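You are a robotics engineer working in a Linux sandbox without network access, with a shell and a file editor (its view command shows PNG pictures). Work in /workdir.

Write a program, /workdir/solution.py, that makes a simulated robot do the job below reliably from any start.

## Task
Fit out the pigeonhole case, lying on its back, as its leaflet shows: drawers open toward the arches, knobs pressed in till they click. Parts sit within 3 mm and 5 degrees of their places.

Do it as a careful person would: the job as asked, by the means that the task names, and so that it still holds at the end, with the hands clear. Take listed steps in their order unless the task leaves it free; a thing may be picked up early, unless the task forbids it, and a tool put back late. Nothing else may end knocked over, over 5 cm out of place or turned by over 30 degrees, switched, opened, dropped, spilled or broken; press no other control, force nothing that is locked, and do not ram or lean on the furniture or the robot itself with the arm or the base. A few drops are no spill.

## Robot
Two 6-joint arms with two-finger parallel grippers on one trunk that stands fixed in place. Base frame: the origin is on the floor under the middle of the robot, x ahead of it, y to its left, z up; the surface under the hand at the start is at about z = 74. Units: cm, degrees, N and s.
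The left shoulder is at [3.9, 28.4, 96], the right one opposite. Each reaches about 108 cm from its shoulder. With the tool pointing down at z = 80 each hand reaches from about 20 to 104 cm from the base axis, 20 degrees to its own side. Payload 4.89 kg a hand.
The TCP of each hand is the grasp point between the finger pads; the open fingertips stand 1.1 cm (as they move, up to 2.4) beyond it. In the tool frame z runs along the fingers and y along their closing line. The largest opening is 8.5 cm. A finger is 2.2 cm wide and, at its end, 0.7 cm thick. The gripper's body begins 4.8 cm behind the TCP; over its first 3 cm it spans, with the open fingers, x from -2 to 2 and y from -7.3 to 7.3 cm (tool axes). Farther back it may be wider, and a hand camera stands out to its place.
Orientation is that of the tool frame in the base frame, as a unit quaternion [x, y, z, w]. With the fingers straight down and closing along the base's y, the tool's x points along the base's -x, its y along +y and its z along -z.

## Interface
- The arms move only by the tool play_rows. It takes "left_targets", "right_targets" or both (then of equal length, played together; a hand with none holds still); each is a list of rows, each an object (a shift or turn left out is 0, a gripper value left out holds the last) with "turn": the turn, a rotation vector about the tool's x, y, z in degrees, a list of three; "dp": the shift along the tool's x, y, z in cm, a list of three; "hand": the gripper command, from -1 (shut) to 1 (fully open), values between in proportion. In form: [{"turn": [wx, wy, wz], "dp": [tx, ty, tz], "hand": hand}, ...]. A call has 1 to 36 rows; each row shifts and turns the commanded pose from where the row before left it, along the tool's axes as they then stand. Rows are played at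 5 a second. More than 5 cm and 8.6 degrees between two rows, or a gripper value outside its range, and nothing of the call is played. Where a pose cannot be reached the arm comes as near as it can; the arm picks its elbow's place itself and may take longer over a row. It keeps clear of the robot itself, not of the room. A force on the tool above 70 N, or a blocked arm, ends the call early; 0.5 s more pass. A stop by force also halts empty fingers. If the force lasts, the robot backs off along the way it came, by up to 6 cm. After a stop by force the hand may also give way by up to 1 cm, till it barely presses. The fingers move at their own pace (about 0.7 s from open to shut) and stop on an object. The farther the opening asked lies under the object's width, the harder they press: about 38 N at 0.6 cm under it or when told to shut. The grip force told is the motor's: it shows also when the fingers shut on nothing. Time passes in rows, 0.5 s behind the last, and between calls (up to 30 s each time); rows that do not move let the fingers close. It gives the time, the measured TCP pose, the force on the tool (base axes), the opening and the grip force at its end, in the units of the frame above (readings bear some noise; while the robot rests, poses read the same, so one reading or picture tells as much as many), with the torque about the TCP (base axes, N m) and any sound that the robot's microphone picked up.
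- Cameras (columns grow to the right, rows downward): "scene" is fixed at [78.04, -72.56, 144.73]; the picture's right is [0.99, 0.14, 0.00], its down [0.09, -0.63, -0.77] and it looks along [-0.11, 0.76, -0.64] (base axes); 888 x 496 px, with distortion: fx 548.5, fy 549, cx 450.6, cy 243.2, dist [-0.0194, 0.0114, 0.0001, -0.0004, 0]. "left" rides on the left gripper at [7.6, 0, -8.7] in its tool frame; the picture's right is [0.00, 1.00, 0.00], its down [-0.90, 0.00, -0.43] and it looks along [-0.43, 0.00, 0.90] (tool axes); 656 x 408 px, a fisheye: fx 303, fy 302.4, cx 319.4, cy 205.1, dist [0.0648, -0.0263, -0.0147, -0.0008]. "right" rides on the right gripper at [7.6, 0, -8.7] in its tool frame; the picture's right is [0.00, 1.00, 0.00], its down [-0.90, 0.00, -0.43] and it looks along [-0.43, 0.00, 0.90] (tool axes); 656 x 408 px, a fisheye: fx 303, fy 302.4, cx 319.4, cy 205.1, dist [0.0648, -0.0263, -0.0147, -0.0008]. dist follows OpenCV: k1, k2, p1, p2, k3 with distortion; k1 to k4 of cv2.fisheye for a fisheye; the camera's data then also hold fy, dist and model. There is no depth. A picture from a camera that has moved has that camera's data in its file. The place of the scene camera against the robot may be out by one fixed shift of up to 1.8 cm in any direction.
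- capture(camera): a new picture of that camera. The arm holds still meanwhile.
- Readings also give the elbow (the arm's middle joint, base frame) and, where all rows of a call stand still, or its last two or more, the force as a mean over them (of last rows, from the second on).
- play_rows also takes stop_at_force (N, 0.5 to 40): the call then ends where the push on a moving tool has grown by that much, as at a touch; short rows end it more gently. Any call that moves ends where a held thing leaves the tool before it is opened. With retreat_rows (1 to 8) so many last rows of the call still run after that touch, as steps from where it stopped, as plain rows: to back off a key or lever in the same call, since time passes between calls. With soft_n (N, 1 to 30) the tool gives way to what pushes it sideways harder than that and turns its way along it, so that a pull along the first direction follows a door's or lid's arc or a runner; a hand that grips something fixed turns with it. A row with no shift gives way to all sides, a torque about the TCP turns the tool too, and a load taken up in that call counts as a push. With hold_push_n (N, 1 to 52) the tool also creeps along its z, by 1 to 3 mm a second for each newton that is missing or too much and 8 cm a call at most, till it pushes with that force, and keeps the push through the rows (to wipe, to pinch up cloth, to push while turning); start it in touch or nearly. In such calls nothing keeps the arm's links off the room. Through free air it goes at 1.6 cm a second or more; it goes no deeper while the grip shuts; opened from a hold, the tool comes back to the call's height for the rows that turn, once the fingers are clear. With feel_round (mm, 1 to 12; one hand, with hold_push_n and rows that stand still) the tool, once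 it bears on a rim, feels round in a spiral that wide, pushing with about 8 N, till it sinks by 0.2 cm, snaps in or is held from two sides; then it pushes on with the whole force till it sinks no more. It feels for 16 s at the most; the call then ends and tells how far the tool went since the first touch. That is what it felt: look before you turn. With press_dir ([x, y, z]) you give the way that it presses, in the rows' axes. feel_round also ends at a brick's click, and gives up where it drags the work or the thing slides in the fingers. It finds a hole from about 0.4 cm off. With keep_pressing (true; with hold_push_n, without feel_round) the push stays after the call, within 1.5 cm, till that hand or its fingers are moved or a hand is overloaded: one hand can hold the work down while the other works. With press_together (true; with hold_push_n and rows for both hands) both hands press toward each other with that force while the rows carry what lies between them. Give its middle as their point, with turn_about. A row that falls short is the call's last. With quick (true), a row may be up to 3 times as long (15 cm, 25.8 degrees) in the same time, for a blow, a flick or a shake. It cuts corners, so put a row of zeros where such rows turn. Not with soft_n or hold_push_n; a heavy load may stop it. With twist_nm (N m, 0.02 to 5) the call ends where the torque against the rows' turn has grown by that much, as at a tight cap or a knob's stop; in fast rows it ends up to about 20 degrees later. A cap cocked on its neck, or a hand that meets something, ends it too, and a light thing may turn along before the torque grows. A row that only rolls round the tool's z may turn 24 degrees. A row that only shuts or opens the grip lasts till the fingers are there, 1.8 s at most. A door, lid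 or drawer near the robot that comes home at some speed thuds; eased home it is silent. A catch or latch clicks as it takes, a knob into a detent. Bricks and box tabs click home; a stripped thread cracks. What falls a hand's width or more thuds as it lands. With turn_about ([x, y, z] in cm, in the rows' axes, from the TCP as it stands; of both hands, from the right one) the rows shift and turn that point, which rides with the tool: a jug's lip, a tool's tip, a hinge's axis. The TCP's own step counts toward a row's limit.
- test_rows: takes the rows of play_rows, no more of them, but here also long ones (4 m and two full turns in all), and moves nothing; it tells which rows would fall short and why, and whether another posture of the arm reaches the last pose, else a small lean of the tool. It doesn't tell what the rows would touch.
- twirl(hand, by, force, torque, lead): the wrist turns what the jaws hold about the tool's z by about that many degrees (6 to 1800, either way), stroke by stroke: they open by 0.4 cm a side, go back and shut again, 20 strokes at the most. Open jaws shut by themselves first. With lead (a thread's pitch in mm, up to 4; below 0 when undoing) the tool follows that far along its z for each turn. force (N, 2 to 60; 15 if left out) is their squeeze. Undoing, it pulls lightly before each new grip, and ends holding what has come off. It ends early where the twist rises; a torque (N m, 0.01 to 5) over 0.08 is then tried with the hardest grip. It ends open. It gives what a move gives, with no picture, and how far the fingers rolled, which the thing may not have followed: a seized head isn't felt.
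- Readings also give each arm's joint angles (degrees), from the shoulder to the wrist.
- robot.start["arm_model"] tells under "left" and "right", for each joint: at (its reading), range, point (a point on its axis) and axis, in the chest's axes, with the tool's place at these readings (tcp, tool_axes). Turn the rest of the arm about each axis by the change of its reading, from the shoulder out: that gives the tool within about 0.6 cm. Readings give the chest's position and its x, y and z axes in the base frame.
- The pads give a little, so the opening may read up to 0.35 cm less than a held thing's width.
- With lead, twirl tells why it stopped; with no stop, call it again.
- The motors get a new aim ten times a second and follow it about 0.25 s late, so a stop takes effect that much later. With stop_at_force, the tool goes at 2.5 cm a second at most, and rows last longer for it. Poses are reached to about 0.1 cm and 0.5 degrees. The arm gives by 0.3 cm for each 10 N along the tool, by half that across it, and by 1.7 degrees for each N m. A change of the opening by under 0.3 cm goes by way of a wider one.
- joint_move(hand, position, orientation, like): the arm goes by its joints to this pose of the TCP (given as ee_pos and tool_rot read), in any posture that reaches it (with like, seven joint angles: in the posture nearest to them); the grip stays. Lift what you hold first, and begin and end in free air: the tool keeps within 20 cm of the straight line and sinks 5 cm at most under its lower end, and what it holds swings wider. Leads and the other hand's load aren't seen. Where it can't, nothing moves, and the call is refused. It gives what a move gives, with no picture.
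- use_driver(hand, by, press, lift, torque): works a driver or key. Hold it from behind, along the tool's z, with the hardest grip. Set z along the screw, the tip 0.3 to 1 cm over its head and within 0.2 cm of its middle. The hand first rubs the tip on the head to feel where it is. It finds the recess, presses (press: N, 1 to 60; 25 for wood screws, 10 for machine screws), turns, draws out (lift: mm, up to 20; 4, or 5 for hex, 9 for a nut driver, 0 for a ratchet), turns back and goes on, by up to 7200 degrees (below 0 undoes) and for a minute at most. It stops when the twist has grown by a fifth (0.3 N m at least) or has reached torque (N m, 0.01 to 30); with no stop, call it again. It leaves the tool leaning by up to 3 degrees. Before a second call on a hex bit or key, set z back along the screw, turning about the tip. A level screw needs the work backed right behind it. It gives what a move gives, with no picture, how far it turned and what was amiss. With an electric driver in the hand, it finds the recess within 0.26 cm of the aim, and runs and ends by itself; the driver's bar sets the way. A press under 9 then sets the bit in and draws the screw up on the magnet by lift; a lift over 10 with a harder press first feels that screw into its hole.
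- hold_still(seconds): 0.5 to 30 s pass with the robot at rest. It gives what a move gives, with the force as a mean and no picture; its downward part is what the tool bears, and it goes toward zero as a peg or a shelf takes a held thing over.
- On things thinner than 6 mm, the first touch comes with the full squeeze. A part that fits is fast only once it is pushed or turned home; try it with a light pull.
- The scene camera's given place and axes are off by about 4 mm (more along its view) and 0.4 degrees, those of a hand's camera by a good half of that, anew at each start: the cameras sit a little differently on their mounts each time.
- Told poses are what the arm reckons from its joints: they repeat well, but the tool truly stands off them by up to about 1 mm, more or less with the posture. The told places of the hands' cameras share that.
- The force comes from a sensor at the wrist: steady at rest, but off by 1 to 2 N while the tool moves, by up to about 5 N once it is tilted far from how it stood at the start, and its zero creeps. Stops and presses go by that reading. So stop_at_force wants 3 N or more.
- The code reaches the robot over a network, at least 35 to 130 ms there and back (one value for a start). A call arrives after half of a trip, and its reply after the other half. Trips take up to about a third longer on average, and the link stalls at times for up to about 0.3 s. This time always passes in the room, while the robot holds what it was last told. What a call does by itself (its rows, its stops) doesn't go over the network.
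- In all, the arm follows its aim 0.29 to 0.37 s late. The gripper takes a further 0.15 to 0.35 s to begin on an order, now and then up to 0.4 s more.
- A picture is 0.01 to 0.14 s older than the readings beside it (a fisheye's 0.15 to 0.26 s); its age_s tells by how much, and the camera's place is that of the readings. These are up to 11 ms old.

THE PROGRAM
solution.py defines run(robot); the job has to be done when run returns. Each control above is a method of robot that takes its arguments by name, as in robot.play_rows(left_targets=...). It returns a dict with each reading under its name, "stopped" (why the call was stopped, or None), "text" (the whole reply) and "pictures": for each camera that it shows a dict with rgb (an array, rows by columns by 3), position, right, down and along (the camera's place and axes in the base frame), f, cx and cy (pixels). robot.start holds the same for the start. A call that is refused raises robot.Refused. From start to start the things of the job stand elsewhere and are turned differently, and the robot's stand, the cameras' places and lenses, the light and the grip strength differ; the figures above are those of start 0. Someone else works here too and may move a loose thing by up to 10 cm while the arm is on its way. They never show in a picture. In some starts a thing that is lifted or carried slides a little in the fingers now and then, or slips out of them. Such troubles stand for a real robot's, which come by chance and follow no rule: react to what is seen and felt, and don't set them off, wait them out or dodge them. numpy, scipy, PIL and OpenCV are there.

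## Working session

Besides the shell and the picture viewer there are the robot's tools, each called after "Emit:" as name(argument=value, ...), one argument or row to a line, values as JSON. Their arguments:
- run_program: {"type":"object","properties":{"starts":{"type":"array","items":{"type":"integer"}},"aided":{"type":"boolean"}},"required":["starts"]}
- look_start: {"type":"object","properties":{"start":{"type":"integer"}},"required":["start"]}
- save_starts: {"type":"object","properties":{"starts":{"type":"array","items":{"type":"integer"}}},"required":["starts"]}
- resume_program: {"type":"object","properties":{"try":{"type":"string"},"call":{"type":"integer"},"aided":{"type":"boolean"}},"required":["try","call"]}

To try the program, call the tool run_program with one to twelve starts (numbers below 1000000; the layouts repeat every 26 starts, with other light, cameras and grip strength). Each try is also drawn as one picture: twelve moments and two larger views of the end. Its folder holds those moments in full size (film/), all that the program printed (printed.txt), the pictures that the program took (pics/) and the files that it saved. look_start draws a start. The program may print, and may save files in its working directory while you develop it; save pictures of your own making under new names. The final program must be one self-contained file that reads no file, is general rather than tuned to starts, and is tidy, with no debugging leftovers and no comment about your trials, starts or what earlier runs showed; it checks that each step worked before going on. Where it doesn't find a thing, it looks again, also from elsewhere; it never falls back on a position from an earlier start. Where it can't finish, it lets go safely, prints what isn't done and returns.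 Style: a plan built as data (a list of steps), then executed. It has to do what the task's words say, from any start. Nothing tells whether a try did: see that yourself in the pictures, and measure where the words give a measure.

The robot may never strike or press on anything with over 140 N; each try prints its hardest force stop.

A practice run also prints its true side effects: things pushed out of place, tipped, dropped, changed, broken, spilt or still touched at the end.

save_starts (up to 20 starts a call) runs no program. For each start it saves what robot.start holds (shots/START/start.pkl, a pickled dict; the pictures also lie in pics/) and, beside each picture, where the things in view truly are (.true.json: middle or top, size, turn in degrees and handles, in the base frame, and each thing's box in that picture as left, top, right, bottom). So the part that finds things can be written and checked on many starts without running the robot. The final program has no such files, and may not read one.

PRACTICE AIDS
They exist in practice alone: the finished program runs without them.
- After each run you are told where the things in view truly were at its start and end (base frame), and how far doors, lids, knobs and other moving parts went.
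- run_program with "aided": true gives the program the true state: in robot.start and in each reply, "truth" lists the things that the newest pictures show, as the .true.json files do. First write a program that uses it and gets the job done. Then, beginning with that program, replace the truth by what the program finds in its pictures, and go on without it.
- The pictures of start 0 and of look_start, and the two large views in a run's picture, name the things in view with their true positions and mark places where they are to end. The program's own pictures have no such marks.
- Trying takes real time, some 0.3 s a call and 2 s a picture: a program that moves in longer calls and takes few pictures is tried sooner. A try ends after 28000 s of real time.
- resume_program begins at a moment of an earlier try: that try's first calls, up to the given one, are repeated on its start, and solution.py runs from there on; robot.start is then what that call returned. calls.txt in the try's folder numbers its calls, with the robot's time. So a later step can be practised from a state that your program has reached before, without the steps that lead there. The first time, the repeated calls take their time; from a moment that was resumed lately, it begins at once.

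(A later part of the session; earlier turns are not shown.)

```bash
cd /workdir && cat src/50_parts.py src/60_bench.py
```

```text
# --------------------------------------------------------------- the case and its parts
# In the case's frame, y points from the drawers to the arches.

RIM = TABLE + 9.3
TABLE_DEPTH = 70
GROOVES = (-8.2, 0.0, 8.2)
BAYS = (-12.3, -4.1, 4.1, 12.3)


@dataclass(eq=False)
class Kind:
    """A kind of thing: its shape, how it looks on the table and how it may be held."""
    name: str
    shape: object
    boxes: np.ndarray
    top: float = 0.0            # the height of its top where it waits
    colour: object = None
    score: float = 0.0          # the least match that counts as found
    count: int = 1
    period: int = 180           # turned by this much it is the same again
    rack: tuple = None          # the size of the rack that it waits in
    slots: tuple = ()           # where the rack's slots are
    grips: tuple = ()
    entry: float = 0.0          # how far over its place it first meets the case
    flush: bool = False         # its place has no room for the fingers
    thumb: tuple = (0, 0, 0)    # where it is pushed home
    fallen: tuple = ()          # other ways to rest: the face that is up, the outline, its period

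    @property
    def height(self):
        return 2 * self.boxes[:, 2, 2].max()

    @property
    def tall(self):
        return self.height > 8

    @property
    def length(self):
        return 2 * self.boxes[0, :2, :2].max()

    @property
    def size(self):
        """Half the length, depth and height of its first box."""
        return np.diag(self.boxes[0])[:3]

    @property
    def middle(self):
        return shift(*self.boxes[0, :3, 3])

    def flips(self, pose):
        """The four poses in which its box takes up the same room, the most upright first."""
        return sorted([pose @ self.middle @ turn(*half) @ inverse(self.middle)
                       for half in 180 * np.eye(4, 3)], key=lambda pose: -pose[2, 2])

    def resting(self, face):
        """Its pose on a floor at the origin, with this face up."""
        pose = inverse(as_pose(face))
        return shift(z=-lowest(pose @ self.boxes)) @ pose


@dataclass(eq=False)
class Thing:
    kind: Kind
    pose: np.ndarray
    fitted: bool = False

    @property
    def boxes(self):
        return self.pose @ self.kind.boxes

    @property
    def tilt(self):
        return slope(self.pose[:3, 2])

    @property
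    def twins(self):
        """The poses that cannot be told from its own, and offer other grips."""
        if self.kind is KNOB:
            return [self.pose @ turn(z=yaw) for yaw in range(0, 360, 45)]
        return self.kind.flips(self.pose) if self.kind is SLAT else [self.pose]


@dataclass(eq=False)
class Grip:
    """How the fingertips take a part: across `width`, along the part's y turned by `yaw`."""
    width: float
    depth: float
    yaw: float = 0.0
    aside: float = 0.0          # off the part's middle, across the closing line
    along: float = 0.0          # off the part's middle, along the closing line
    cost: float = 0.0
    risk: float = 0.0           # a further cost where the part is to be fitted with this grip
    slew: float = 0.0           # the fingers come askew by this much and turn the part as they shut
    slack: float = 0.35         # how far the shut fingers may be off the width
    face: tuple = (0,) * 6      # what counts as the top, as a step from the part's own

    @property
    def opening(self):
        return min(WIDE_OPEN, self.width + 1.4 + abs(self.slew) / 15)

    @property
    def pivot(self):
        """The middle of the pads in the part's frame, with y along the closing line."""
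        return as_pose(self.face) @ turn(z=self.yaw) @ shift(self.aside, self.along, -self.depth / 2)

    @property
    def swing(self):
        """How the part moves as the fingers shut."""
        return self.pivot @ turn(z=self.slew) @ inverse(self.pivot)

    def hold(self, flip, lean):
        """The tool's pose in the part's frame; leant, the fingertips' corners keep the depth."""
        ahead = 1.1 * np.sin(np.radians(lean))
        return (self.pivot @ turn(z=flip) @ down(ahead, 0, abs(ahead) - self.depth / 2, lean=lean)
                @ shift(z=-fingertip(self.width)))


def block(width, depth, height, x=0.0, y=0.0, top=0.0):
    return box((x - width / 2, x + width / 2), (y - depth / 2, y + depth / 2), (top - height, top))


def plain(name, width, depth, height, light=True, **facts):
    return Kind(name, Prism([rectangle(width, depth)], height, light=light),
                stack(block(width, depth, height)), **facts)


CASE_OPENING = mirrored([
    (0.55, -7.6), (0.55, -7.2), (7.65, -7.2), (7.65, -7.6), (8.75, -7.6), (8.75, -7.2),
    (15.9, -7.2), (15.9, -3.2), (16.2, -3.2), (16.2, -2.5), (15.9, -2.5), (15.9, 4.15),
    (16.2, 4.15), (16.2, 6.8), (8.75, 6.8), (8.75, 7.2), (7.65, 7.2), (7.65, 6.8),
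    (0.55, 6.8), (0.55, 7.2)])
DIVIDER_TOP = mirrored([(0.5, -7.3), (0.5, -3.0), (0.2, -3.0), (0.2, -2.3), (0.5, -2.3),
                        (0.5, 4.3), (0.2, 4.3), (0.2, 7.3)])
ARCH = [(3.1 * np.cos(angle), 1.3 * np.sin(angle) - 1.3) for angle in np.radians(range(84, 0, -13))]
VALANCE_TOP = mirrored([*ARCH, (3.13, -1.3), (3.85, -1.3), (3.85, 1.3)])
KNOB_RINGS = [(0.53, 0), (0.74, -0.25), (0.8, -0.6), (0.77, -1.0), (0.43, -1.42), (0.59, -1.85),
              (0.56, -2.0), (0.27, -2.01), (0.27, -2.6), (0.19, -2.7)]
KNOB_SIDE = (0, -0.785, -0.547, 79, 0, 0)
KNOB_FOOT = (0, 0, -2.7, 180, 0, 0)
SLAT_SIDE = (0, -0.3, -1.0, 90, 0, 0)

HOLE = [(0.35 * np.cos(angle), -0.35 * np.sin(angle)) for angle in np.radians(range(0, 360, 36))]
DIVIDER_EDGE = Prism([DIVIDER_TOP], 0, 0.2)
DRAWER_FRONT = Prism([rectangle(7, 3.8), np.array(HOLE)], 0, 0.8)

CASE = Kind("case", Prism([rectangle(34, 16.8), CASE_OPENING[::-1]], 0, 0.4),
            stack(block(34, 1.2, 9, y=-7.8), block(34, 1.6, 9, y=7.6),
                  block(1.1, 16.8, 9, x=-16.45), block(1.1, 16.8, 9, x=16.45),
                  block(34, 16.8, 0.5, top=-8.5),
                  *[block(0.5, 0.5, 0.8, x, 7.6, 0.8) for x in (-12.3, 12.3)]))
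EASEL = shift(z=0.5) @ turn(x=60.3)
LEAFLET = Kind("leaflet", Prism([rectangle(42, 29.7, y=14.85)], 0, 0.8),
               stack(box((-21.3, 21.3), (-0.6, 30.5), (-1, 0.25)),
                     inverse(EASEL) @ box((-21.3, 21.3), (13.5, 23.5), (0, 24))))
HOLDER = plain("knob holder", 7.8, 7.8, 1.4, top=1.4, colour=lit_wood, score=0.33, period=90)
DIVIDER = Kind("divider", Prism([DIVIDER_TOP], 8.5, bevel=0.023), stack(block(1, 14.6, 8.5)),
               top=8.9, colour=lit_wood, score=0.25, count=3, period=360,
               rack=(14.1, 17.6), slots=[(x, 0) for x in (-4.8, 0, 4.8)],
               grips=[Grip(1.0, depth, 90, aside, cost=abs(aside) / 3 + 4 * (depth < 2))
                      for depth in (2.6, 1.1) for aside in (0, -4, 4, -6.3, 6.3)],
               entry=8.5)
SLAT = plain("slat", 7.7, 0.6, 8.5, top=8.9, colour=lit_wood, score=0.3, count=4,
             rack=(10.7, 17.1), slots=[(0, y) for y in (-6.6, -2.2, 2.2, 6.6)], entry=8.5,
             grips=[*[Grip(0.6, depth, 0, aside, cost=abs(aside) + 4 * (depth < 2))
                      for depth in (2.6, 1.1) for aside in (0, -2.7, 2.7)],
                    Grip(7.7, 0.5, 90, cost=2, face=SLAT_SIDE)])
DRAWER = plain("drawer", 7.0, 3.8, 8.5, top=8.5, colour=lit_wood, score=0.3, count=4, period=360,
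               grips=[Grip(7.0, 1.3, 90), Grip(3.8, 1.1, cost=1),
                      *[Grip(7.0, 2.6, 90, y, cost=1, risk=np.inf) for y in (-1, 1)],
                      *[Grip(3.8, 2.0, 0, x, cost=2, risk=np.inf) for x in (-2.6, 2.6)]],
               entry=8.5, flush=True)
KNOB = Kind("knob", Turned(KNOB_RINGS),
            stack(block(1.5, 1.5, 1.2), block(1, 1, 2), block(0.5, 0.5, 2.7)),
            top=2.7, colour=walnut, score=0.95, count=4, period=15, entry=0.7,
            fallen=[(KNOB_SIDE, Prism([mirrored(KNOB_RINGS[::-1]) + (0, 0.7)], 0), 360),
                    (KNOB_FOOT, Turned(KNOB_RINGS), 1)],
            grips=[*[Grip(1.6, 1.5, yaw, aside, cost=3 * abs(aside), slack=0.25)
                     for aside in (0, -0.45, 0.45) for yaw in range(0, 180, 15)],
                   Grip(1.6, 2.55, 90, risk=np.inf, face=KNOB_FOOT, slack=0.6),
                   *[Grip(1.6, 1.47, 90, aside, cost=abs(aside), face=KNOB_SIDE)
                     for aside in (0.3, 0.7, -0.5)],
                   *[Grip(1.6 + 1.1 * abs(np.cos(yaw)), 1.47, np.degrees(yaw), aside, -0.65 * np.cos(yaw),
                          2 + 3 * abs(aside), np.inf, face=KNOB_SIDE, slack=1.2)
                     for aside in (0, -0.5, 0.5) for yaw in np.radians(range(0, 180, 15))]])
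VALANCE = Kind("valance", Prism([VALANCE_TOP], 0.9, 0.2, light=False, bevel=0.035),
               stack(block(7.7, 1.3, 0.9, y=0.65), *[block(1.5, 2.6, 0.9, x) for x in (-3.1, 3.1)]),
               top=0.9, colour=walnut, score=1.0, count=4, period=360,
               grips=(Grip(7.7, 0.5, 90), Grip(1.3, 0.5, along=0.65, risk=6),
                      *[Grip(2.6, 0.5, aside=x, cost=1.5, risk=np.inf) for x in (-3.3, 3.3)],
                      *[Grip(7.7, 0.5, 90, aside=y, cost=3) for y in (-0.9, 0.9)]),
               entry=0.9, flush=True, thumb=(1.5, 0.55, 0))
CORNICE = plain("cornice", 34.6, 2.15, 1.4, light=False, top=1.4, colour=walnut, score=0.7,
                grips=[Grip(2.15, 1.05, aside=x, cost=abs(x) / 2 + abs(slew) / 6, slew=slew,
                            risk=np.inf if slew else 0)
                       for x in (0, -4, 4, -8, 8, -13, 13) for slew in (0, -20, 20, -35, 35)],
                entry=0.8)

# The leaflet's steps: a kind of part, and where the tops of these parts belong in the case.
PLAN = [(DIVIDER, [shift(x, -0.24) for x in GROOVES]),
        (SLAT, [shift(x, -2.85) for x in BAYS]),
        (DRAWER, [shift(x, -5.2) for x in BAYS]),
        (KNOB, [shift(x, -5.2, 2.0) for x in BAYS]),
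        (VALANCE, [shift(x, 5.45) for x in BAYS]),
        (CORNICE, [shift(0, 7.65, 1.4)])]


# ------------------------------------------------------- the table and what stands on it

class Bench:
    """Knows where things stand, and takes the hands among them."""

    def __init__(self, robot):
        self.arms = [Arm(robot, "left"), Arm(robot, "right")]
        self.views = [View(robot.start["pictures"][arm.name], arm) for arm in self.arms]
        self.room = stack(box((-20, 14), (-55, 55), (0, 95)))
        self.unknown = stack(box((22, 150), (-150, 150), (0, TABLE + 27.5)))
        self.things, self.slots, self.calibrated, self.surveys = [], {}, [], itertools.count()
        self.case = self.table = self.length = self.active = None

    def loose(self, kind):
        return [thing for thing in self.things if thing.kind is kind and not thing.fitted]

    def boxes(self, *without):
        return stack(*[thing.boxes for thing in self.things if thing not in without])

    # ---- moving

    def clearance(self, arm, poses):
        """The least room that the arm and its load have at these poses."""
        other, = [one for one in self.arms if one is not arm]
        parked = other.rest if self.active else other.pose
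        movers = stack(*[arm.boxes(pose, arm.opening) for pose in poses],
                       *[pose @ arm.load.boxes for pose in poses if arm.load])
        return gaps(movers, stack(self.room, self.unknown, self.boxes(),
                                  other.boxes(parked, other.opening))).min()

    def route(self, arm, goal):
        """Poses on a clear way to the goal, no higher than they need be."""
        ways = []
        for height in TABLE + np.array([0, 18, 24, 30, 36, 42]):
            stops = [arm.pose, *[arm.raised(end, height - end[2, 3]) for end in (arm.pose, goal)], goal]
            if any(arm.joints(stop) is None for stop in stops):
                continue
            way = [pose for a, b in zip(stops, stops[1:]) if not np.allclose(a, b)
                   for pose in arm.swept(a, b)] or [goal]
            room = self.clearance(arm, way[1:] or way)
            if room > min(2.5, self.clearance(arm, [goal]) - 0.3):
                return way
            ways.append((room, way))
        room, way = max(ways, key=lambda entry: entry[0], default=(0, None))
        if room < 0.4:
            raise Trouble(f"no clear way for the {arm.name} hand")
        return way

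    def travel(self, arm, goal):
        """Takes one hand to the goal; the other one waits by its shoulder."""
        if self.active not in (None, arm):
            self.travel(self.active, self.active.rest)
        self.active = self.active and arm
        arm.play(self.route(arm, goal))
        if distance(arm.pose, goal) > 1.5:
            raise Trouble(f"the {arm.name} hand did not get where it was sent")

    def nearest(self, point):
        return sorted(self.arms, key=lambda arm: np.hypot(*(point[:2] - arm.base[:2])))

    def look_at(self, arm, point, height, yaws, leans=(0, 15, 30)):
        """Takes a picture of a point from above, if the hand can get there."""
        for lean, yaw in itertools.product(leans, yaws):
            pose = down(0, 0, height, yaw, lean)
            camera = pose @ arm.mount
            sight = camera[:3, :3] @ (0, -0.24, 1)
            spot = camera[:3, 3] + sight * (point[2] - camera[2, 3]) / sight[2]
            pose = shift(*(point - spot)[:2]) @ pose
            if arm.reaches(pose) and self.clearance(arm, [pose]) > 1.5:
                self.travel(arm, pose)
                self.views.append(arm.look())
                return self.views[-1:]
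        return []

    # ---- getting to know the place

    def explore(self):
        for arm in self.arms:
            arm.play(arm.swept(arm.pose, down(*arm.pose[:2, 3] * 0.95, TABLE + 39)))
        for arm in self.arms:
            self.travel(arm, arm.rest)
        self.active = self.arms[0]
        self.find_case()
        self.find_table()
        del self.views[:2]
        self.survey()
        self.find_leaflet()
        for arm in {view.arm: None for view in self.views}:
            self.calibrate(arm)

    def find_case(self):
        grid = Grid(np.eye(4), (20, 105), (-90, 60), 1.0)
        inside = np.mgrid[-16:17, -8:9].reshape(2, -1).T
        around = walk(rectangle(42, 25), 0.5)[0]
        for y in (25, -30, 0, -60, None):
            image = grid.slice(self.views, RIM - 4, orange, 1)
            score, rough = grid.match([(image, inside, 1), (image, around, -0.5)], range(0, 180, 5))[0]
            if score > 0.5 and self.fit_case(shift(z=RIM) @ rough):
                return
            if y is not None:
                spot = np.array([60, y, TABLE])
                self.look_at(self.nearest(spot)[0], spot, TABLE + 40, (0, 30, -30))
        raise Trouble("the case was not found")

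    def fit_case(self, rough):
        """Looks at the case from above and fits its rim; the first time, either way round."""
        centre, first = rough[:3, 3], self.case is None
        arm = self.nearest(centre)[0]
        ahead = np.degrees(np.arctan2(*(centre - arm.base)[1::-1]))
        views = [view for x, yaw in ((-6, -110), (6, -20), (-6, 70), (6, 150)) for view in
                 self.look_at(arm, moved(rough, (x, 0, 0)), TABLE + 31.5, [ahead + yaw])]
        grid = Grid(rough, (-30, 30), (-21, 21), 0.25)
        image = grid.slice(views, RIM, lit_wood)
        inside, outside = CASE.shape.pattern(0.4)
        _, pose = grid.match([(image, inside, 1), (image, outside, -1)], np.arange(-30, 31, 1.5))[0]
        mount, tried = arm.mount, []
        for _ in range(4):
            pose, support = fit(views, CASE.shape, pose @ turn(z=180 * first), (0.5, 0.5, 0, 0, 0, 1),
                                reaches=(9, 6, 4, 3, 2), calibrate=[arm] * first)
            tried.append((support, pose, arm.mount))
        support, pose, arm.mount = max([*tried, (0.8 if first else 0.5, None, mount)],
                                       key=lambda entry: entry[0])
        if pose is not None:
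            self.place_case(pose)
        return pose is not None

    def place_case(self, pose):
        """Notes where the case stands; what is fitted in it goes along."""
        if self.case is None:
            self.case = Thing(CASE, pose, True)
            self.things.append(self.case)
        change = pose @ inverse(self.case.pose)
        for thing in self.things:
            if thing.fitted:
                thing.pose = change @ thing.pose

    def find_table(self):
        """Finds the table's frame: x runs along its front edge, from its left corner."""
        centre = self.case.pose[:3, 3]
        grid = Grid(shift(*centre), (-70, 70), (-70, 70), 1.0)
        blue = grid.slice(self.views, TABLE, table_top, 2).ravel()
        blue, points = np.maximum(blue, 0.3 * blue), grid.points(TABLE).reshape(-1, 3) - centre
        fits = []
        for yaw in np.arange(-170, -10) + round(np.degrees(np.arctan2(centre[1], centre[0]))):
            x, y, _ = moved(turn(z=-yaw), points).T
            total = np.histogram2d(x, y, 200, [(-100, 100)] * 2, weights=blue)[0].cumsum(0).cumsum(1)
            strips = total[:, TABLE_DEPTH:] - total[:, :-TABLE_DEPTH]
            front = np.argmax((strips[115:].max(0) - strips[:85].min(0))[50:90]) + 50
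            left, right = strips[:85, front].argmin(), strips[115:, front].argmax() + 115
            fits.append((strips[right, front] - strips[left, front], yaw, left, right, front))
        _, yaw, left, right, front = max(fits)
        self.table = shift(*centre[:2]) @ turn(z=yaw) @ shift(left - 99, front - 99, TABLE)
        self.length = right - left
        self.room = stack(self.room, self.table @ box((-10, 150), (-10, TABLE_DEPTH), (-9, 0)),
                          self.table @ box((-10, 150), (TABLE_DEPTH - 2, 90), (0, 99)))

    def survey(self):
        """Photographs the table round the case, from other spots each time."""
        turn_no = next(self.surveys)
        middle = moved(inverse(self.table), self.case.pose[:3, 3])[0]
        main = self.nearest(self.case.pose[:3, 3])[0]
        xs = [x for x in middle + np.arange(-45, 55, 18) - 9 * (turn_no % 2)
              if 0 < x < self.length]
        spots = [(x, 9 + 6 * turn_no % 12, 40) for x in xs] + [(x, 35 - 6 * turn_no % 12, -40)
                                                              for x in xs[::-1]]
        for arm in self.nearest(self.case.pose[:3, 3])[::-1]:
            for k, (x, y, yaw) in enumerate(spots):
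                spot = moved(self.table, (x, y, 3))
                near = np.hypot(*(spot - main.base)[:2]) < 80
                if arm is (main if near else self.nearest(spot)[0]):
                    back = heading(self.table) + 90
                    ahead = np.degrees(np.arctan2(*(spot - arm.base)[1::-1]))
                    self.look_at(arm, spot, TABLE + 30.5,
                                 (back + yaw * (-1) ** (k + turn_no), back, ahead))

    def find_leaflet(self):
        grid = Grid(self.table, (-10, self.length), (25, TABLE_DEPTH + 10), 0.6)
        xs, layers = np.linspace(-19.5, 19.5, 27), []
        for height in (0.5, 5, 10, 15):
            image = grid.slice(self.views, TABLE + height, paper, 2)
            y = max(1, height * np.tan(np.radians(30)))
            layers += [(image, np.c_[xs, 0 * xs + y], 1),
                       (image, np.array([(x, y) for x in (-23, -22, 22, 23)]), -0.3)]
        layers.append((layers[0][0], np.c_[xs, 0 * xs - 1], -1))
        score, pose = grid.match(layers, np.arange(-39, 40, 1.5))[0]
        pose, support = fit(self.views, LEAFLET.shape, pose @ shift(-0.4, 0.6) @ EASEL, (1, 1, 0, 0, 0, 2),
                            self.boxes(), (14, 9, 6, 4, 3, 2), pivot=inverse(EASEL))
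        note("leaflet", score, support)
        if score < 1.5:
            raise Trouble("the leaflet was not found")
        self.things.append(Thing(LEAFLET, pose))
        self.unknown = stack(self.table @ box((0, self.length), (0, TABLE_DEPTH), (0, 10.2)))

    def calibrate(self, arm):
        """Finds how the camera sits on the hand, from pictures of the case's rim."""
        if arm in self.calibrated:
            return
        ahead = np.degrees(np.arctan2(*(self.case.pose[:3, 3] - arm.base)[1::-1]))
        views = []
        for x, height, yaw, lean in ((-9, 18, -125, 0), (9, 18, -60, 0), (0, 27, -15, 12),
                                     (-9, 17, 20, 12), (9, 24, 70, 0), (0, 18, 130, 0)):
            views += self.look_at(arm, moved(self.case.pose, (x, 0, 0)), TABLE + height,
                                  ahead + yaw * np.array([1, 0.7, 0.4, 0]), (lean, lean + 15))
        pose, support = fit(views, CASE.shape, self.case.pose, (0.5, 0.5, 0, 0, 0, 1),
                            reaches=(9, 6, 4, 3, 2), calibrate=[arm])
        if support < 0.6:
            raise Trouble(f"the {arm.name} camera could not be calibrated")
        self.place_case(pose)
        self.calibrated.append(arm)
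```

```bash
cd /workdir && cat src/70_finder.py src/75_planner.py
```

```text
# ------------------------------------------------------------------- finding the parts

class Finder:
    """Finds the loose parts on the bench, and finds them again when they have moved."""

    def __init__(self, bench):
        self.bench = bench

    def missing(self, *kinds):
        return [kind for kind in kinds
                if sum(thing.kind is kind for thing in self.bench.things) < kind.count]

    def take_stock(self, *kinds):
        """Surveys the table afresh while parts of these kinds are unaccounted for."""
        bench = self.bench
        for again in (False, True, True, True):
            if again and self.missing(*kinds):
                bench.views = []
                bench.survey()
            for kind in self.missing(*kinds):
                grid = Grid(bench.table, (-4, bench.length), (-4, TABLE_DEPTH), 0.2)
                if not kind.rack:
                    self.search(kind, bench.views, grid)
                elif kind not in bench.slots:
                    self.find_rack(kind, bench.views, grid)
                    continue
                if kind.tall and self.missing(kind):
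                    self.rummage(kind, bench.views[:], bench.case.pose[:3, 3], 60)

    def seek(self, kind, spot):
        """Looks for a part round the spot where it was last, then all over the table."""
        bench = self.bench
        bench.views = []
        looks = [(yaw, 28, (0, 15, 30)) for yaw in (30, 150, 90, -90)]
        if kind.tall:
            looks += [(yaw, 19, (20, 5)) for yaw in (-150, -30, 30, 90, 150)]
        for yaw, height, leans in looks:
            yaw += heading(bench.table)
            for arm in bench.nearest(spot):
                if arm in bench.calibrated and bench.look_at(
                        arm, spot + moved(turn(z=yaw), (-3, 0, 0)), TABLE + height,
                        yaw + np.array([0, 30, -30, 60, -60]), leans):
                    break
        if kind.tall:
            near = [part for part in bench.loose(kind) if np.hypot(*(part.pose[:3, 3] - spot)[:2]) < 18]
            self.rummage(kind, bench.views[:], spot, 25, near)
        else:
            self.search(kind, bench.views, Grid(shift(*spot[:2], TABLE), (-35, 35), (-35, 35), 0.2))
        self.take_stock(kind)

    def rummage(self, kind, views, spot, radius, near=()):
        """Finds a tall part however it has come to lie, and anew those `near` that it may have hit."""
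        bench, size, foot = self.bench, kind.size, shift(z=-kind.height)
        bench.things = [thing for thing in bench.things if thing not in near]
        stayed = stack(*[part.pose @ foot @ turn(*lean * (size == size[:2].max())) @ inverse(foot)
                         @ kind.middle for part in near for lean in range(-8, 9)])
        middles = stack(stayed, boxes_on(find_rods(views, spot, radius, bench.boxes()), size))
        while self.missing(kind):
            known, tried = bench.boxes(), []
            solid = stack(*[thing.boxes for thing in bench.things if thing.kind.shape])
            trust = 0.2 * (np.arange(len(middles)) < len(stayed))
            for k in np.argsort(-outlined(views, middles, size, known) - trust):
                pose = middles[k] @ inverse(kind.middle)
                if len(tried) < 10 and gaps(pose @ kind.boxes, solid).min() > -0.3 and all(
                        distance(middles[k], other @ kind.middle) > 0.4 for _, other in tried):
                    pose, support = self.either_way(views, kind, kind.flips(pose)[0], known)
                    lines = outlined(views, stack(pose @ kind.middle), size, known)[0]
                    tried.append((support + lines + trust[k], pose))
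            score, pose = max(tried, key=lambda entry: entry[0], default=(0, None))
            note("rummage", np.sort([entry[0] for entry in tried])[::-1][:3], pose is not None and (pose[:3, 3], slope(pose[:3, 2])))
            if score < 0.9:
                return
            bench.things.append(Thing(kind, pose))
            if kind is DRAWER:
                self.front(bench.things[-1], views)

    def search(self, kind, views, grid):
        """Adds to the bench's things those of this kind that the views show."""
        bench, others, found = self.bench, self.bench.boxes(), []
        looks = [(shift(z=kind.top), kind.top - 0.6 * (kind is KNOB), kind.shape, kind.period),
                 *[(kind.resting(face), 0.7, outline, period) for face, outline, period in kind.fallen]]
        for rest, height, outline, period in looks:
            image = grid.slice(views, TABLE + height, kind.colour, 4, others)
            inside, outside = outline.pattern(0.25)
            yaws = np.arange(0, period, 50 / (5 + abs(inside).max() * 1.5))
            for score, pose in grid.match([(image, inside, 1), (image, outside, -1)], yaws, 1.4):
                if score >= kind.score and gaps(pose @ rest @ kind.boxes, others).min() > -0.4:
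                    seeing = self.best_views(views, pose @ rest, others)
                    pose, support = self.either_way(seeing, kind, pose @ rest, others)
                    found.append((score / kind.score + support - 0.5 * (len(seeing) < 2), support, pose))
                    note("cand", kind.name, len(seeing), score, support, pose[:3, 3], slope(pose[:3, 2]))
        for merit, support, pose in sorted(found, key=lambda entry: -entry[0]):
            if (merit > 1.75 and support > 0.45 and self.missing(kind)
                    and gaps(pose @ kind.boxes, bench.boxes()).min() > -0.4):
                bench.things.append(Thing(kind, pose))
                if kind is DRAWER:
                    self.face(bench.things[-1], views)

    def find_rack(self, kind, views, grid):
        """Finds a rack by the whole row of parts that waits in it."""
        bench, others = self.bench, self.bench.boxes()
        inside, outside = Prism([rectangle(*2 * kind.size[:2], *slot) for slot in kind.slots], 0).pattern(0.25)
        image = grid.slice(views, TABLE + kind.top, kind.colour, 4, others)
        for score, pose in grid.match([(image, inside, 1), (image, outside, -1)], range(0, 180, 2))[:3]:
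            rack = Thing(Kind("rack", None, stack(block(*kind.rack, 1.9))), pose @ shift(z=1.9))
            slots = [pose @ shift(*slot, kind.top) for slot in kind.slots]
            row = [self.either_way(self.best_views(views, slot, others), kind, slot, stack(
                others, rack.boxes, *[other @ kind.boxes for other in slots if other is not slot]))
                for slot in slots]
            note("rack", kind.name, score, np.array([support for _, support in row]), pose[:3, 3])
            if score > kind.score and min(support for _, support in row) > 0.45:
                bench.slots[kind] = [pose for pose, _ in row]
                bench.things += [rack, *[Thing(kind, pose) for pose, _ in row]]
                return

    def either_way(self, views, kind, pose, blockers):
        """Measures a part; one with two unlike ends is tried both ways round."""
        middle = shift(*(pose @ kind.middle)[:3, 3])
        poses = [pose, middle @ turn(z=180) @ inverse(middle) @ pose if kind.fallen else pose @ turn(z=180)]
        return max([self.measure(views, kind, pose, blockers, 4)
                    for pose in poses[:1 + (kind in (DIVIDER, VALANCE, KNOB))]], key=lambda entry: entry[1])

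    @staticmethod
    def measure(views, kind, pose, blockers, reach):
        """Fits a part's pose; it stands, and on the table, unless several views plainly say not."""
        reaches, middle = (reach, 4, 3, 2), inverse(pose) @ shift(*(pose @ kind.middle)[:3, 3])
        tilt = len(views) > 2
        free, best = fit(views, kind.shape, pose, (0.3, 0.3, 0.1, tilt, tilt, 4), blockers, reaches,
                         pivot=middle)
        if slope(pose[:3, 2]) > 2.5:
            return free, best
        spread = np.array([0.3, 0.3, 0.1, 0, 0, 3 * (kind is not KNOB)])
        pose, support = fit(views, kind.shape, shift(*pose[:3, 3]) @ turn(z=heading(pose)), spread,
                            blockers, reaches)
        above = pose[2, 3] - TABLE - kind.top
        if above < (0.6 if kind.rack else 0.18):
            pose, support = fit(views, kind.shape, shift(z=-above) @ pose, spread * (1, 1, 0, 0, 0, 1),
                                blockers, (3, 2))
        return (free, best) if best > support + 0.12 and slope(free[:3, 2]) > 2.5 else (pose, support)

    @staticmethod
    def best_views(views, pose, blockers):
        point = pose[:3, 3]
        seeing = [view for view in views if view.shows(point[None], blockers)[0]]
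        return sorted(seeing, key=lambda view: np.sum((view.eye - point) ** 2)
                      / (view.eye - point)[2])[:5]

    def front(self, drawer, views):
        """Turns a drawer's frame so that z points out of its front, which is the warmer wood."""
        band = level(walk(rectangle(7.1, 3.9), 0.4, 0.3)[0], -0.5)

        def warmth(pose):
            points = moved(pose, np.r_[band, band * (0.6, 0.6, -0.1)])
            return np.median(np.concatenate([[0], *[
                sample(view.tones, view.project(points)[None])[0, view.shows(points, self.bench.boxes()), 0]
                for view in views]]))

        drawer.pose = max(DRAWER.flips(drawer.pose), key=warmth)
        if drawer.tilt < 30:
            self.face(drawer, views)

    def face(self, drawer, views):
        """Turns a drawer's frame so that y points out of its open side.

        Into the open side the light falls from above, so it is darkest under the front.
        """
        bench, vote = self.bench, 0.0
        across, depths = np.mgrid[-2.7:2.7:7j, 1.3:7.9:12j].reshape(2, -1)
        for yaw in (None, -90, 90, -60, 120, -120, 60):
            if yaw is not None:
                way = drawer.pose @ turn(z=yaw)
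                views = bench.look_at(bench.nearest(way[:3, 3])[0], moved(way, (-8, 0, -4)),
                                      TABLE + 18, [heading(way)], (0, 15))
            for view, side in itertools.product(views, (1, -1)):
                points = moved(drawer.pose, np.c_[across, 0 * across + 1.9 * side, -depths])
                facing = side * unit(view.eye - points.mean(0)) @ drawer.pose[:3, 1]
                shown = view.shows(points, bench.boxes(drawer))
                if facing > 0.28 and shown.mean() > 0.6:
                    light = sample(view.tones, view.project(points)[None])[0, shown, 2]
                    vote += side * facing * (np.polyfit(depths[shown], light, 1)[0] - 0.015)
            if abs(vote) > 0.04:
                break
        drawer.pose = drawer.pose @ turn(z=180 * (vote < 0))


# --------------------------------------------------------- choosing how to hold a part

LEANS = sorted((*range(-50, 51, 10), -35, 35), key=abs)


@dataclass
class Move:
    """A way to take a part to a goal: its place in the case or, with no place, the table."""
    cost: float
    arm: Arm
    part: Thing
    grip: Grip
    hold: np.ndarray
    goal: np.ndarray
    place: np.ndarray
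    proud: float            # it is let go this far over its goal


def shortfall(room, wanted):
    return np.inf if room < 0.12 else 6 * max(0.0, 1 - room / wanted) ** 2


class Planner:
    """Weighs arms, grips and leans by how much room and reach they leave."""

    def __init__(self, bench):
        self.bench = bench
        self.shunned = []       # moves that have gone wrong

    def awkwardness(self, arm, pose, grip, load, others, tips_need):
        """How awkward it is for the hand to stand at this pose, and to rise from it."""
        if slope(-pose[:3, 2]) > 62 or not arm.reaches(pose):
            return np.inf
        top = arm.lifted(pose, grip.opening, load)
        slant = np.hypot(*(top - pose)[:2, 3])
        if slant > 3:
            return np.inf
        hand = pose @ stack(hand_boxes(round(grip.width, 1))[:2], hand_boxes(round(grip.opening, 1)))
        around, links = stack(others, self.bench.room), arm.link_boxes(pose)
        parked, = [other.parked for other in self.bench.arms if other is not arm]
        return (slope(-pose[:3, 2]) / 20 + slant + max(0, 30 - arm.joints(top)[2]) / 15
                + shortfall(gaps(hand[:6], others).min(), tips_need)
                + shortfall(gaps(hand[6:], around).min(), 1.0)
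                + shortfall(gaps(links, around).min() - 0.8, 3.0)
                + shortfall(gaps(stack(links, arm.boxes(top, grip.opening)), parked, 9).min() - 5, 4))

    @functools.lru_cache(maxsize=None)
    def taking(self, part, arm, grip, flip, lean, without):
        """What it costs to take a part in this way, if the things `without` were gone."""
        kind, others = part.kind, self.bench.boxes(part, *without)
        hold, held = grip.hold(flip, lean), part.pose @ grip.swing
        cost = self.awkwardness(arm, held @ hold, grip, inverse(hold) @ kind.boxes, others, 0.7)
        if cost == np.inf or (grip.slew and gaps(held @ kind.boxes, others).min() < 0.5):
            return np.inf
        eye = (held @ hold @ arm.mount)[:3, 3]
        return (cost + 3 * hidden(eye, moved(part.pose, kind.shape.points[::5]), others).mean()
                + 2 * sum(move.arm is arm and np.allclose(move.hold, hold) for move in self.shunned))

    def choose(self, part, place=None, spot=None, without=(), least=30.0):
        """The least awkward move of a part to a place or a spot; None if all cost too much."""
        bench, kind, best = self.bench, part.kind, None
        others = bench.boxes(part, *without)
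        if kind is DRAWER and place is not None and part.tilt > 30:
            return None         # its open side is told once it stands
        goals = [spot] if place is None else [bench.case.pose @ place @ turn(z=yaw) for yaw
                                              in range(0, 360, max(kind.period, 45))]
        grips = [grip for grip in kind.grips
                 if slope((part.pose @ grip.pivot)[:3, 2]) < (110 if kind.tall else 60)
                 and (part.tilt > 10 or not any(grip.face))]

        def releases(grip):
            """How far over its goal the part may be let go, and at what cost."""
            if place is not None and kind.flush:
                return [(grip.depth, 0)]
            return [(0, 0), (3.0, 2)][:1 + (place is not None and kind.tall)]

        for lean, grip, arm, flip in itertools.product(LEANS, grips, bench.arms, (0, 180)):
            cost = grip.cost + (0 if place is None else grip.risk) + 0.3 * (arm is not bench.active)
            if cost + abs(lean) / 10 >= least + part.tilt / 10:
                continue
            cost += self.taking(part, arm, grip, flip, lean, tuple(without))
            if cost >= least:
                continue
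            hold = grip.hold(flip, lean)
            for goal, (proud, extra) in itertools.product(goals, releases(grip)):
                total = cost + extra + self.awkwardness(arm, shift(z=proud + 0.25 * bool(proud)) @ goal @ hold,
                                                        grip, inverse(hold) @ kind.boxes, others, 0.2)
                if total < least:
                    least, best = total, Move(total, arm, part, grip, hold, goal, place, proud)
        return best

    def free_spots(self, part):
        """Poses in which a part has room, in its rack or on the table between the arms."""
        bench, kind = self.bench, part.kind
        if kind.rack:
            others = stack(*[thing.boxes for thing in bench.things if thing.kind.shape and thing is not part])
            return [slot @ turn(z=yaw) for slot in bench.slots[kind] for yaw in (0, 180)
                    if gaps(slot @ kind.boxes, others).min() > 1]
        others = stack(bench.boxes(part), bench.case.pose @ block(42, 26, 9))
        tilt = min(part.tilt, 100) if kind.fallen and part.tilt > 45 else 0
        rest = kind.resting((0, 0, 0, tilt, 0, 0))
        spots = [bench.table @ shift(x, y) @ turn(z=yaw) @ rest for x in np.arange(8, bench.length - 8, 4)
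                 for y in range(7, 50, 4) for yaw in range(0, 360, 45)]

        def roomy(spot):
            outline = moved(inverse(bench.table) @ spot @ kind.boxes[0], CORNERS)[:, :2]
            return (np.all((outline > 3.5) & (outline < (bench.length - 4, TABLE_DEPTH - 8)))
                    and gaps(spot @ kind.boxes, others).min() > 2.5)

        spots.sort(key=lambda spot: np.linalg.norm(spot[:2, 3] - (55, 0)))
        return list(itertools.islice(filter(roomy, spots), 0, 200, 5))

    @staticmethod
    def astray(part):
        """Whether a part leans, stands on its head or has stuck on its way in."""
        return part.tilt > (135 if part.kind.fallen else 4) or lowest(part.boxes) > TABLE + 0.7

    def parking(self, move):
        """Where to put down the part in the fingers: back where it stood, or on a free spot."""
        part, others = move.part, self.bench.boxes()
        spots = self.free_spots(part) if self.astray(part) else [part.pose @ move.grip.swing]
        return min(spots, default=part.pose, key=lambda spot: self.awkwardness(
            move.arm, spot @ move.hold, move.grip, move.arm.load.boxes, others, 0.2))

    def relay(self, part, place, without=(), least=40.0):
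        """A move to a spot on the table from where the part gets to its place more easily."""
        best = None
        for spot in self.free_spots(part):
            second = self.choose(Thing(part.kind, spot), place, None, [part, *without], min(least, 9))
            first = second and self.choose(part, None, spot, without, least - second.cost)
            if first:
                least, best = first.cost + second.cost - 0.5, first
        return best

    def plan(self, kind, places):
        """Shares out the places among the parts, and returns the move to begin with."""
        parts = self.bench.loose(kind)
        if not parts:
            raise Trouble(f"no {kind.name} was found")
        self.taking.cache_clear()
        for part in filter(self.astray, parts):     # it may be in the others' way, so it goes first
            twins = [Thing(kind, pose) for pose in part.twins]
            moves = [move for twin in twins for place in places
                     if (move := self.choose(twin, place, without=[part]))]
            moves = moves or [move for twin in twins if (move := self.relay(twin, places[0], [part]))]
            if moves:
                move = min(moves, key=lambda move: move.cost)
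                part.pose, move.part = move.part.pose, part
                return move
        costs = [[getattr(self.choose(part, place, without=parts, least=15), "cost", 30)
                  for place in places] for part in parts]
        pairs = [(parts[i], places[j]) for i, j in zip(*linear_sum_assignment(costs))]
        moves = [move for part, place in pairs if (move := self.choose(part, place))]
        if not moves:
            moves = [move for part, place in pairs if (move := self.relay(part, place))]
        move = min(moves, key=lambda move: move.cost, default=None)
        if move is None:
            raise Trouble(f"no {kind.name} can be taken to its place")
        if move.place is not None and move.cost > 5 and kind.height < 2:
            return self.relay(move.part, move.place, least=move.cost + 1) or move
        return move
```

```bash
cd /workdir && cat src/00_head.py src/10_geometry.py src/20_arm.py
```

```text
"""Fits out the pigeonhole case as its leaflet shows.

The hand cameras find the case and the parts.  A list of steps, one for each part in
the leaflet's order, is then worked through: choose a grasp that suits both ends of the
way, pick the part, measure it in the fingers, feel it into its place and check it.
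Lengths are in cm, angles in degrees, forces in N; poses are 4 x 4 matrices.
"""
import contextlib
import functools
import itertools
from dataclasses import dataclass

import cv2
import numpy as np
from scipy.optimize import linear_sum_assignment
from scipy.spatial.transform import Rotation

TABLE = 74.0


class Trouble(Exception):
    """Something did not go as planned."""


# ---------------------------------------------------------------------------- geometry

def shift(x=0.0, y=0.0, z=0.0):
    pose = np.eye(4)
    pose[:3, 3] = x, y, z
    return pose


def turn(x=0.0, y=0.0, z=0.0):
    pose = np.eye(4)
    pose[:3, :3] = cv2.Rodrigues(np.radians([x, y, z]).astype(float))[0]
    return pose


def inverse(pose):
    return np.linalg.inv(pose)


def moved(pose, points):
    return np.asarray(points, float) @ pose[:3, :3].T + pose[:3, 3]


def as_step(pose):
    """A pose as six numbers: its shift and its rotation vector."""
    return np.r_[pose[:3, 3], np.degrees(Rotation.from_matrix(pose[:3, :3]).as_rotvec())]


def as_pose(step):
    return shift(*step[:3]) @ turn(*step[3:])


def heading(pose):
    return np.degrees(np.arctan2(pose[1, 0], pose[0, 0]))


def slope(axis):
    """The angle between an axis and the upright."""
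    return np.degrees(np.arccos(np.clip(axis[2], -1, 1)))


def distance(a, b):
    return np.linalg.norm(a[:3, 3] - b[:3, 3])


def unit(vectors):
    return vectors / (np.linalg.norm(vectors, axis=-1, keepdims=True) + 1e-12)


def line(start, goal, pace=3.0, spin=6.0):
    """Poses on the straight way to the goal, at most `pace` and `spin` apart."""
    step = as_step(inverse(start) @ goal)
    count = int(np.ceil(max(np.linalg.norm(step[:3]) / pace, np.linalg.norm(step[3:]) / spin, 1)))
    return [start @ as_pose(step * (k + 1) / count) for k in range(count)]


def box(x, y, z):
    """A box, given by its three spans, as the matrix that maps the cube [-1, 1] onto it."""
    low, high = np.array([x, y, z], float).T
    return shift(*(low + high) / 2) @ np.diag([*abs(high - low) / 2, 1])


CORNERS = np.array(list(itertools.product((-1, 1), repeat=3)))


def stack(*groups):
    return np.concatenate([np.reshape(group, (-1, 4, 4)) for group in (*groups, [])])


def lowest(boxes):
    return (boxes[:, 2, 3] - abs(boxes[:, 2, :3]).sum(1)).min()


def highest(boxes):
    return -lowest(-boxes)


def gaps(movers, others, far=6.0):
    """For each of the first boxes, how far it is at least from all others (up to `far`)."""
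    least = np.full(len(movers), far)
    size_a, size_b = (np.linalg.norm(b[:, :3, :3], axis=1) for b in (movers, others))
    span_a, span_b = (abs(b[:, :3, :3]).sum(2) for b in (movers, others))
    apart = abs(others[None, :, :3, 3] - movers[:, None, :3, 3]) - span_a[:, None] - span_b
    i, j = np.nonzero(apart.max(2) < far)
    a, b = movers[i, :3, :3].swapaxes(1, 2), others[j, :3, :3].swapaxes(1, 2)
    dirs_a, dirs_b = a / size_a[i, :, None], b / size_b[j, :, None]
    crossed = unit(np.cross(dirs_a[:, :, None], dirs_b[:, None]).reshape(-1, 9, 3))
    axes = np.concatenate([dirs_a, dirs_b, crossed], 1)
    between = (others[j, :3, 3] - movers[i, :3, 3])[:, None]
    along = abs(axes @ np.concatenate([between, a, b], 1).swapaxes(1, 2))
    room = np.where(abs(axes).sum(2) > 0.9, along[..., 0] - along[..., 1:].sum(2), -far)
    np.minimum.at(least, i, room.max(1))
    return least


def within(points, boxes, margin):
    """Which points lie in one of the boxes, or within a margin of it."""
    return np.any([np.all(abs(moved(inverse(one), points)) < 1 + margin / np.linalg.norm(one[:3, :3], axis=0), -1)
                   for one in boxes], 0)


def hidden(eye, points, boxes):
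    """Which points lie behind one of the boxes, seen from the eye."""
    covered = np.zeros(len(points), bool)
    for into in np.linalg.inv(boxes):
        start, way = moved(into, eye)[:, None], into[:3, :3] @ (points - eye).T + 1e-12
        first, second = (-1 - start) / way, (1 - start) / way
        enter, leave = np.minimum(first, second).max(0), np.maximum(first, second).min(0)
        covered |= (enter < leave) & (enter < 1) & (leave > 0)
    return covered


# ------------------------------------------------------------------------------- robot

UPPER_ARM, FOREARM, WRIST_SIDE, WRIST_LINK, HAND_LENGTH = 42.5, 39.2, 13.4, 10.0, 24.2
JOINT_LOW = np.array([-150, -60, 12, -75, 25, -171])
JOINT_HIGH = np.array([150, 105, 157, 40, 155, 171])
WIDE_OPEN = 8.5
CARRY = TABLE + 13.0
SENSOR = 14.5       # how far behind the tool point the force is measured


def down(x, y, z, yaw=0.0, lean=0.0):
    """The fingers point down, the camera looks toward `yaw`; `lean` tips them that way."""
    return shift(x, y, z) @ turn(z=yaw) @ turn(y=180 - lean)


def fingertip(opening):
    """How far the fingertips stand beyond the tool point."""
    return np.sqrt(5.7 ** 2 - (opening / 2 - 0.6) ** 2) - 3.268


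@functools.lru_cache(maxsize=None)
def hand_boxes(opening):
    """The gripper in the tool frame: two fingertips, two fingers, links, body, camera."""
    half, end = opening / 2, fingertip(opening)
    elbow = np.array([half + 3.1, end - 4.1])
    knuckle = np.array([6.2 + 0.07 * opening, -5.8 - 0.3 * opening])
    dy, dz = knuckle - elbow
    link = (shift(0, *elbow) @ turn(x=np.degrees(np.arctan2(dz, dy)))
            @ box((-2, 2), (0, np.hypot(dy, dz)), (-2, 0)))
    side = stack(box((-1.1, 1.1), (half, half + 0.8), (end - 0.7, end)),
                 box((-1.1, 1.1), (half, half + 1.25), (end - 3.8, end - 0.7)),
                 box((-2, 2), (half, half + 3.1), (-8.5, end - 3.8)), link)
    return stack(np.stack([side, np.diag([1, -1, 1, 1]) @ side], 1),
                 box((-2, 2), (-3.9, 3.9), (-8.5, -4.8)),
                 box((-3.8, 3.8), (-3.8, 3.8), (-HAND_LENGTH - 5, -8.3)),
                 box((-5.7, 10.3), (-2, 2), (-11.8, -7.9)))


class Arm:
    """One arm with its gripper and camera."""

    def __init__(self, robot, name):
        self.robot, self.name = robot, name
        self.side = 1 if name == "left" else -1
        self.base = np.array(robot.start["chest position"]) + [6.0, 42.0 * self.side, 0.0]
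        self.clicked = False
        self.read(robot.start)
        self.mount = inverse(self.pose) @ View.told_pose(robot.start["pictures"][name])
        self.rest = down(self.base[0] + 30, self.base[1] + 4 * self.side, TABLE + 44)
        self.parked = self.boxes(self.rest, WIDE_OPEN)
        self.load = None        # the part in the fingers, with its pose in the tool's frame

    def read(self, reply):
        self.reply = reply
        self.clicked |= any(sound in reply["text"] for sound in ("snap", "click"))
        self.pose = shift(*reply[self.name + "_ee_pos"])
        self.pose[:3, :3] = Rotation.from_quat(reply[self.name + "_tool_rot"]).as_matrix()
        self.opening = reply[self.name + "_grip_width"]
        self.wrench = np.r_[reply[self.name + "_ft_force"], reply[self.name + "_wrist_torque"]]

    def joints(self, pose):
        """Swing, shoulder, elbow, pitch, side tilt and roll for a pose; None if out of reach."""
        x, _, z, point = pose[:3].T
        wrist = point - HAND_LENGTH * z - self.base
        radius = np.hypot(*wrist[:2])
        if radius <= WRIST_SIDE:
            return None
        swing = np.arctan2(wrist[1], wrist[0]) + np.arcsin(WRIST_SIDE * self.side / radius)
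        out = np.array([np.cos(swing), np.sin(swing), 0])
        pitch = np.arctan2(-z @ out, -z[2])
        tilt = np.arccos(self.side * (z[0] * out[1] - z[1] * out[0]))
        link = np.cos(pitch) * out - [0, 0, np.sin(pitch)]
        ahead, up = (wrist - WRIST_LINK * link) @ out, (wrist - WRIST_LINK * link)[2]
        bend = (ahead ** 2 + up ** 2 - UPPER_ARM ** 2 - FOREARM ** 2) / (2 * UPPER_ARM * FOREARM)
        if abs(bend) > 1:
            return None
        elbow = np.arccos(bend)
        shoulder = np.arctan2(ahead, up) - np.arctan2(FOREARM * np.sin(elbow),
                                                      UPPER_ARM + FOREARM * bend)
        roll = np.arctan2(link @ pose[:3, 1], -link @ x)
        return np.degrees([swing, shoulder, elbow, pitch, tilt, roll])

    def reaches(self, pose):
        joints = self.joints(pose)
        return joints is not None and bool(np.all((joints > JOINT_LOW) & (joints < JOINT_HIGH)))

    def raised(self, pose, rise):
        """The pose so much higher, drawn in or pushed out as far as the arm's reach asks."""
        pose = shift(z=max(0, rise)) @ pose
        home = self.base[:2] - pose[:2, 3]
        step = shift(*0.5 * np.sign(np.hypot(*home) - 50) * unit(home))
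        for _ in range(50):
            if self.reaches(pose):
                break
            pose = step @ pose
        return pose

    def lifted(self, pose, opening, load=stack()):
        """The pose above at which hand and load pass over all that is on the table."""
        return self.raised(pose, CARRY - lowest(pose @ stack(hand_boxes(round(opening, 1)), load)))

    def frames(self, joints):
        """The frames of the forearm's end, the wrist and the tool."""
        swing, shoulder, elbow, pitch, tilt, roll = joints
        forearm = (shift(*self.base) @ turn(z=swing) @ turn(y=shoulder) @ shift(z=UPPER_ARM)
                   @ turn(y=elbow) @ shift(z=FOREARM))
        wrist = forearm @ turn(y=pitch - shoulder - elbow) @ shift(y=-WRIST_SIDE * self.side)
        tool = (wrist @ shift(WRIST_LINK) @ turn(x=self.side * (tilt - 90)) @ turn(y=180)
                @ turn(z=roll) @ shift(z=HAND_LENGTH))
        return forearm, wrist, tool

    def link_boxes(self, pose):
        forearm, wrist, _ = self.frames(self.joints(pose))
        return stack(forearm @ box((-4.5, 4.5), (-5.5, 5.5), (-FOREARM, 4.5)),
                     wrist @ box((-5.5, WRIST_LINK), (-4.5, 4.5), (-4.5, 4.5)),
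                     wrist @ box((-4.5, 4.5), (0, WRIST_SIDE * self.side), (-4.5, 4.5)))

    def boxes(self, pose, opening):
        return stack(pose @ hand_boxes(round(opening, 1)), self.link_boxes(pose))

    def swept(self, start, goal):
        """Poses one row apart on the joints' straight way, slow at both ends."""
        first, last = self.joints(start), self.joints(goal)
        fine = [self.frames(first + (last - first) * t)[2] for t in np.linspace(0, 1, 9)]
        steps = np.array([as_step(inverse(a) @ b) for a, b in zip(fine, fine[1:])])
        count = 8 * max(np.linalg.norm(steps[:, :3], axis=1).max() / 3.2,
                        np.linalg.norm(steps[:, 3:], axis=1).max() / 6.0)
        count = int(np.ceil(count)) + 1
        even = np.arange(1, count + 1) / count
        eased = even - 0.25 * np.sin(2 * np.pi * even) / (2 * np.pi)
        return [self.frames(first + (last - first) * t)[2] for t in eased]

    def play(self, poses, opening=None, **options):
        """Moves through the poses; returns why it stopped early, if it did."""
        steps = [as_step(inverse(a) @ b) for a, b in zip([self.pose, *poses], poses)]
        rows = [{"dp": step[:3].tolist(), "turn": step[3:].tolist()} for step in steps]
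        if opening is not None:
            rows[0]["hand"] = float(np.clip(2 * opening / WIDE_OPEN - 1, -1, 1))
        for first in range(0, len(rows), 36):
            try:
                self.read(self.robot.play_rows(**{self.name + "_targets": rows[first:first + 36]},
                                               **options))
            except self.robot.Refused as refusal:
                raise Trouble(f"the {self.name} arm refused to move ({refusal})") from None
            if self.reply["stopped"]:
                break
        return self.reply["stopped"]

    def move(self, goal, pace=3.0, **options):
        return self.play(line(self.pose, goal, pace), **options)

    def step(self, *poses):
        """Moves and then rests for a moment, which steadies the force that is read."""
        self.play([*poses, poses[-1], poses[-1]])

    def settle(self, goal, point=np.eye(4)):
        """Takes out what friction in the joints has left of a point's way to its goal."""
        for _ in range(5):
            left = as_step(inverse(self.pose @ point) @ goal @ point)
            if np.linalg.norm(left[:3]) < 0.05 and np.linalg.norm(left[3:]) < 0.25:
                break
            self.move(self.pose @ point @ as_pose(0.8 * left) @ inverse(point))

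    def contact(self, free, point):
        """What bears on a point of the load, against the reading `free` taken in the air.

        Returns the force, the twist about the upright through the point (N cm) and the torque
        about the closing line.  The force reading wanders by a newton, the torque about the
        sensor hardly at all, so only what both bear out is believed.
        """
        force, torque = np.split((self.wrench - free) * (1, 1, 1, 100, 100, 100), 2)
        behind = -SENSOR * self.pose[:3, 2]
        lever = self.pose[:3, 3] + behind - point
        at_sensor = torque - np.cross(behind, force)
        at_point = at_sensor + np.cross(lever, force)
        levered = force - np.cross(at_point, lever) / (lever @ lever)
        return (np.r_[np.median([0 * force, force, levered], 0)[:2], force[2]], at_point[2],
                min(abs(np.array([torque, at_sensor]) @ self.pose[:3, 1])))

    def grip(self, opening):
        self.play([self.pose], opening)

    def wait(self, seconds=0.5):
        self.read(self.robot.hold_still(seconds=seconds))

    def look(self):
        self.wait()
        return View(self.robot.capture(camera=self.name)["pictures"][self.name], self)
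```

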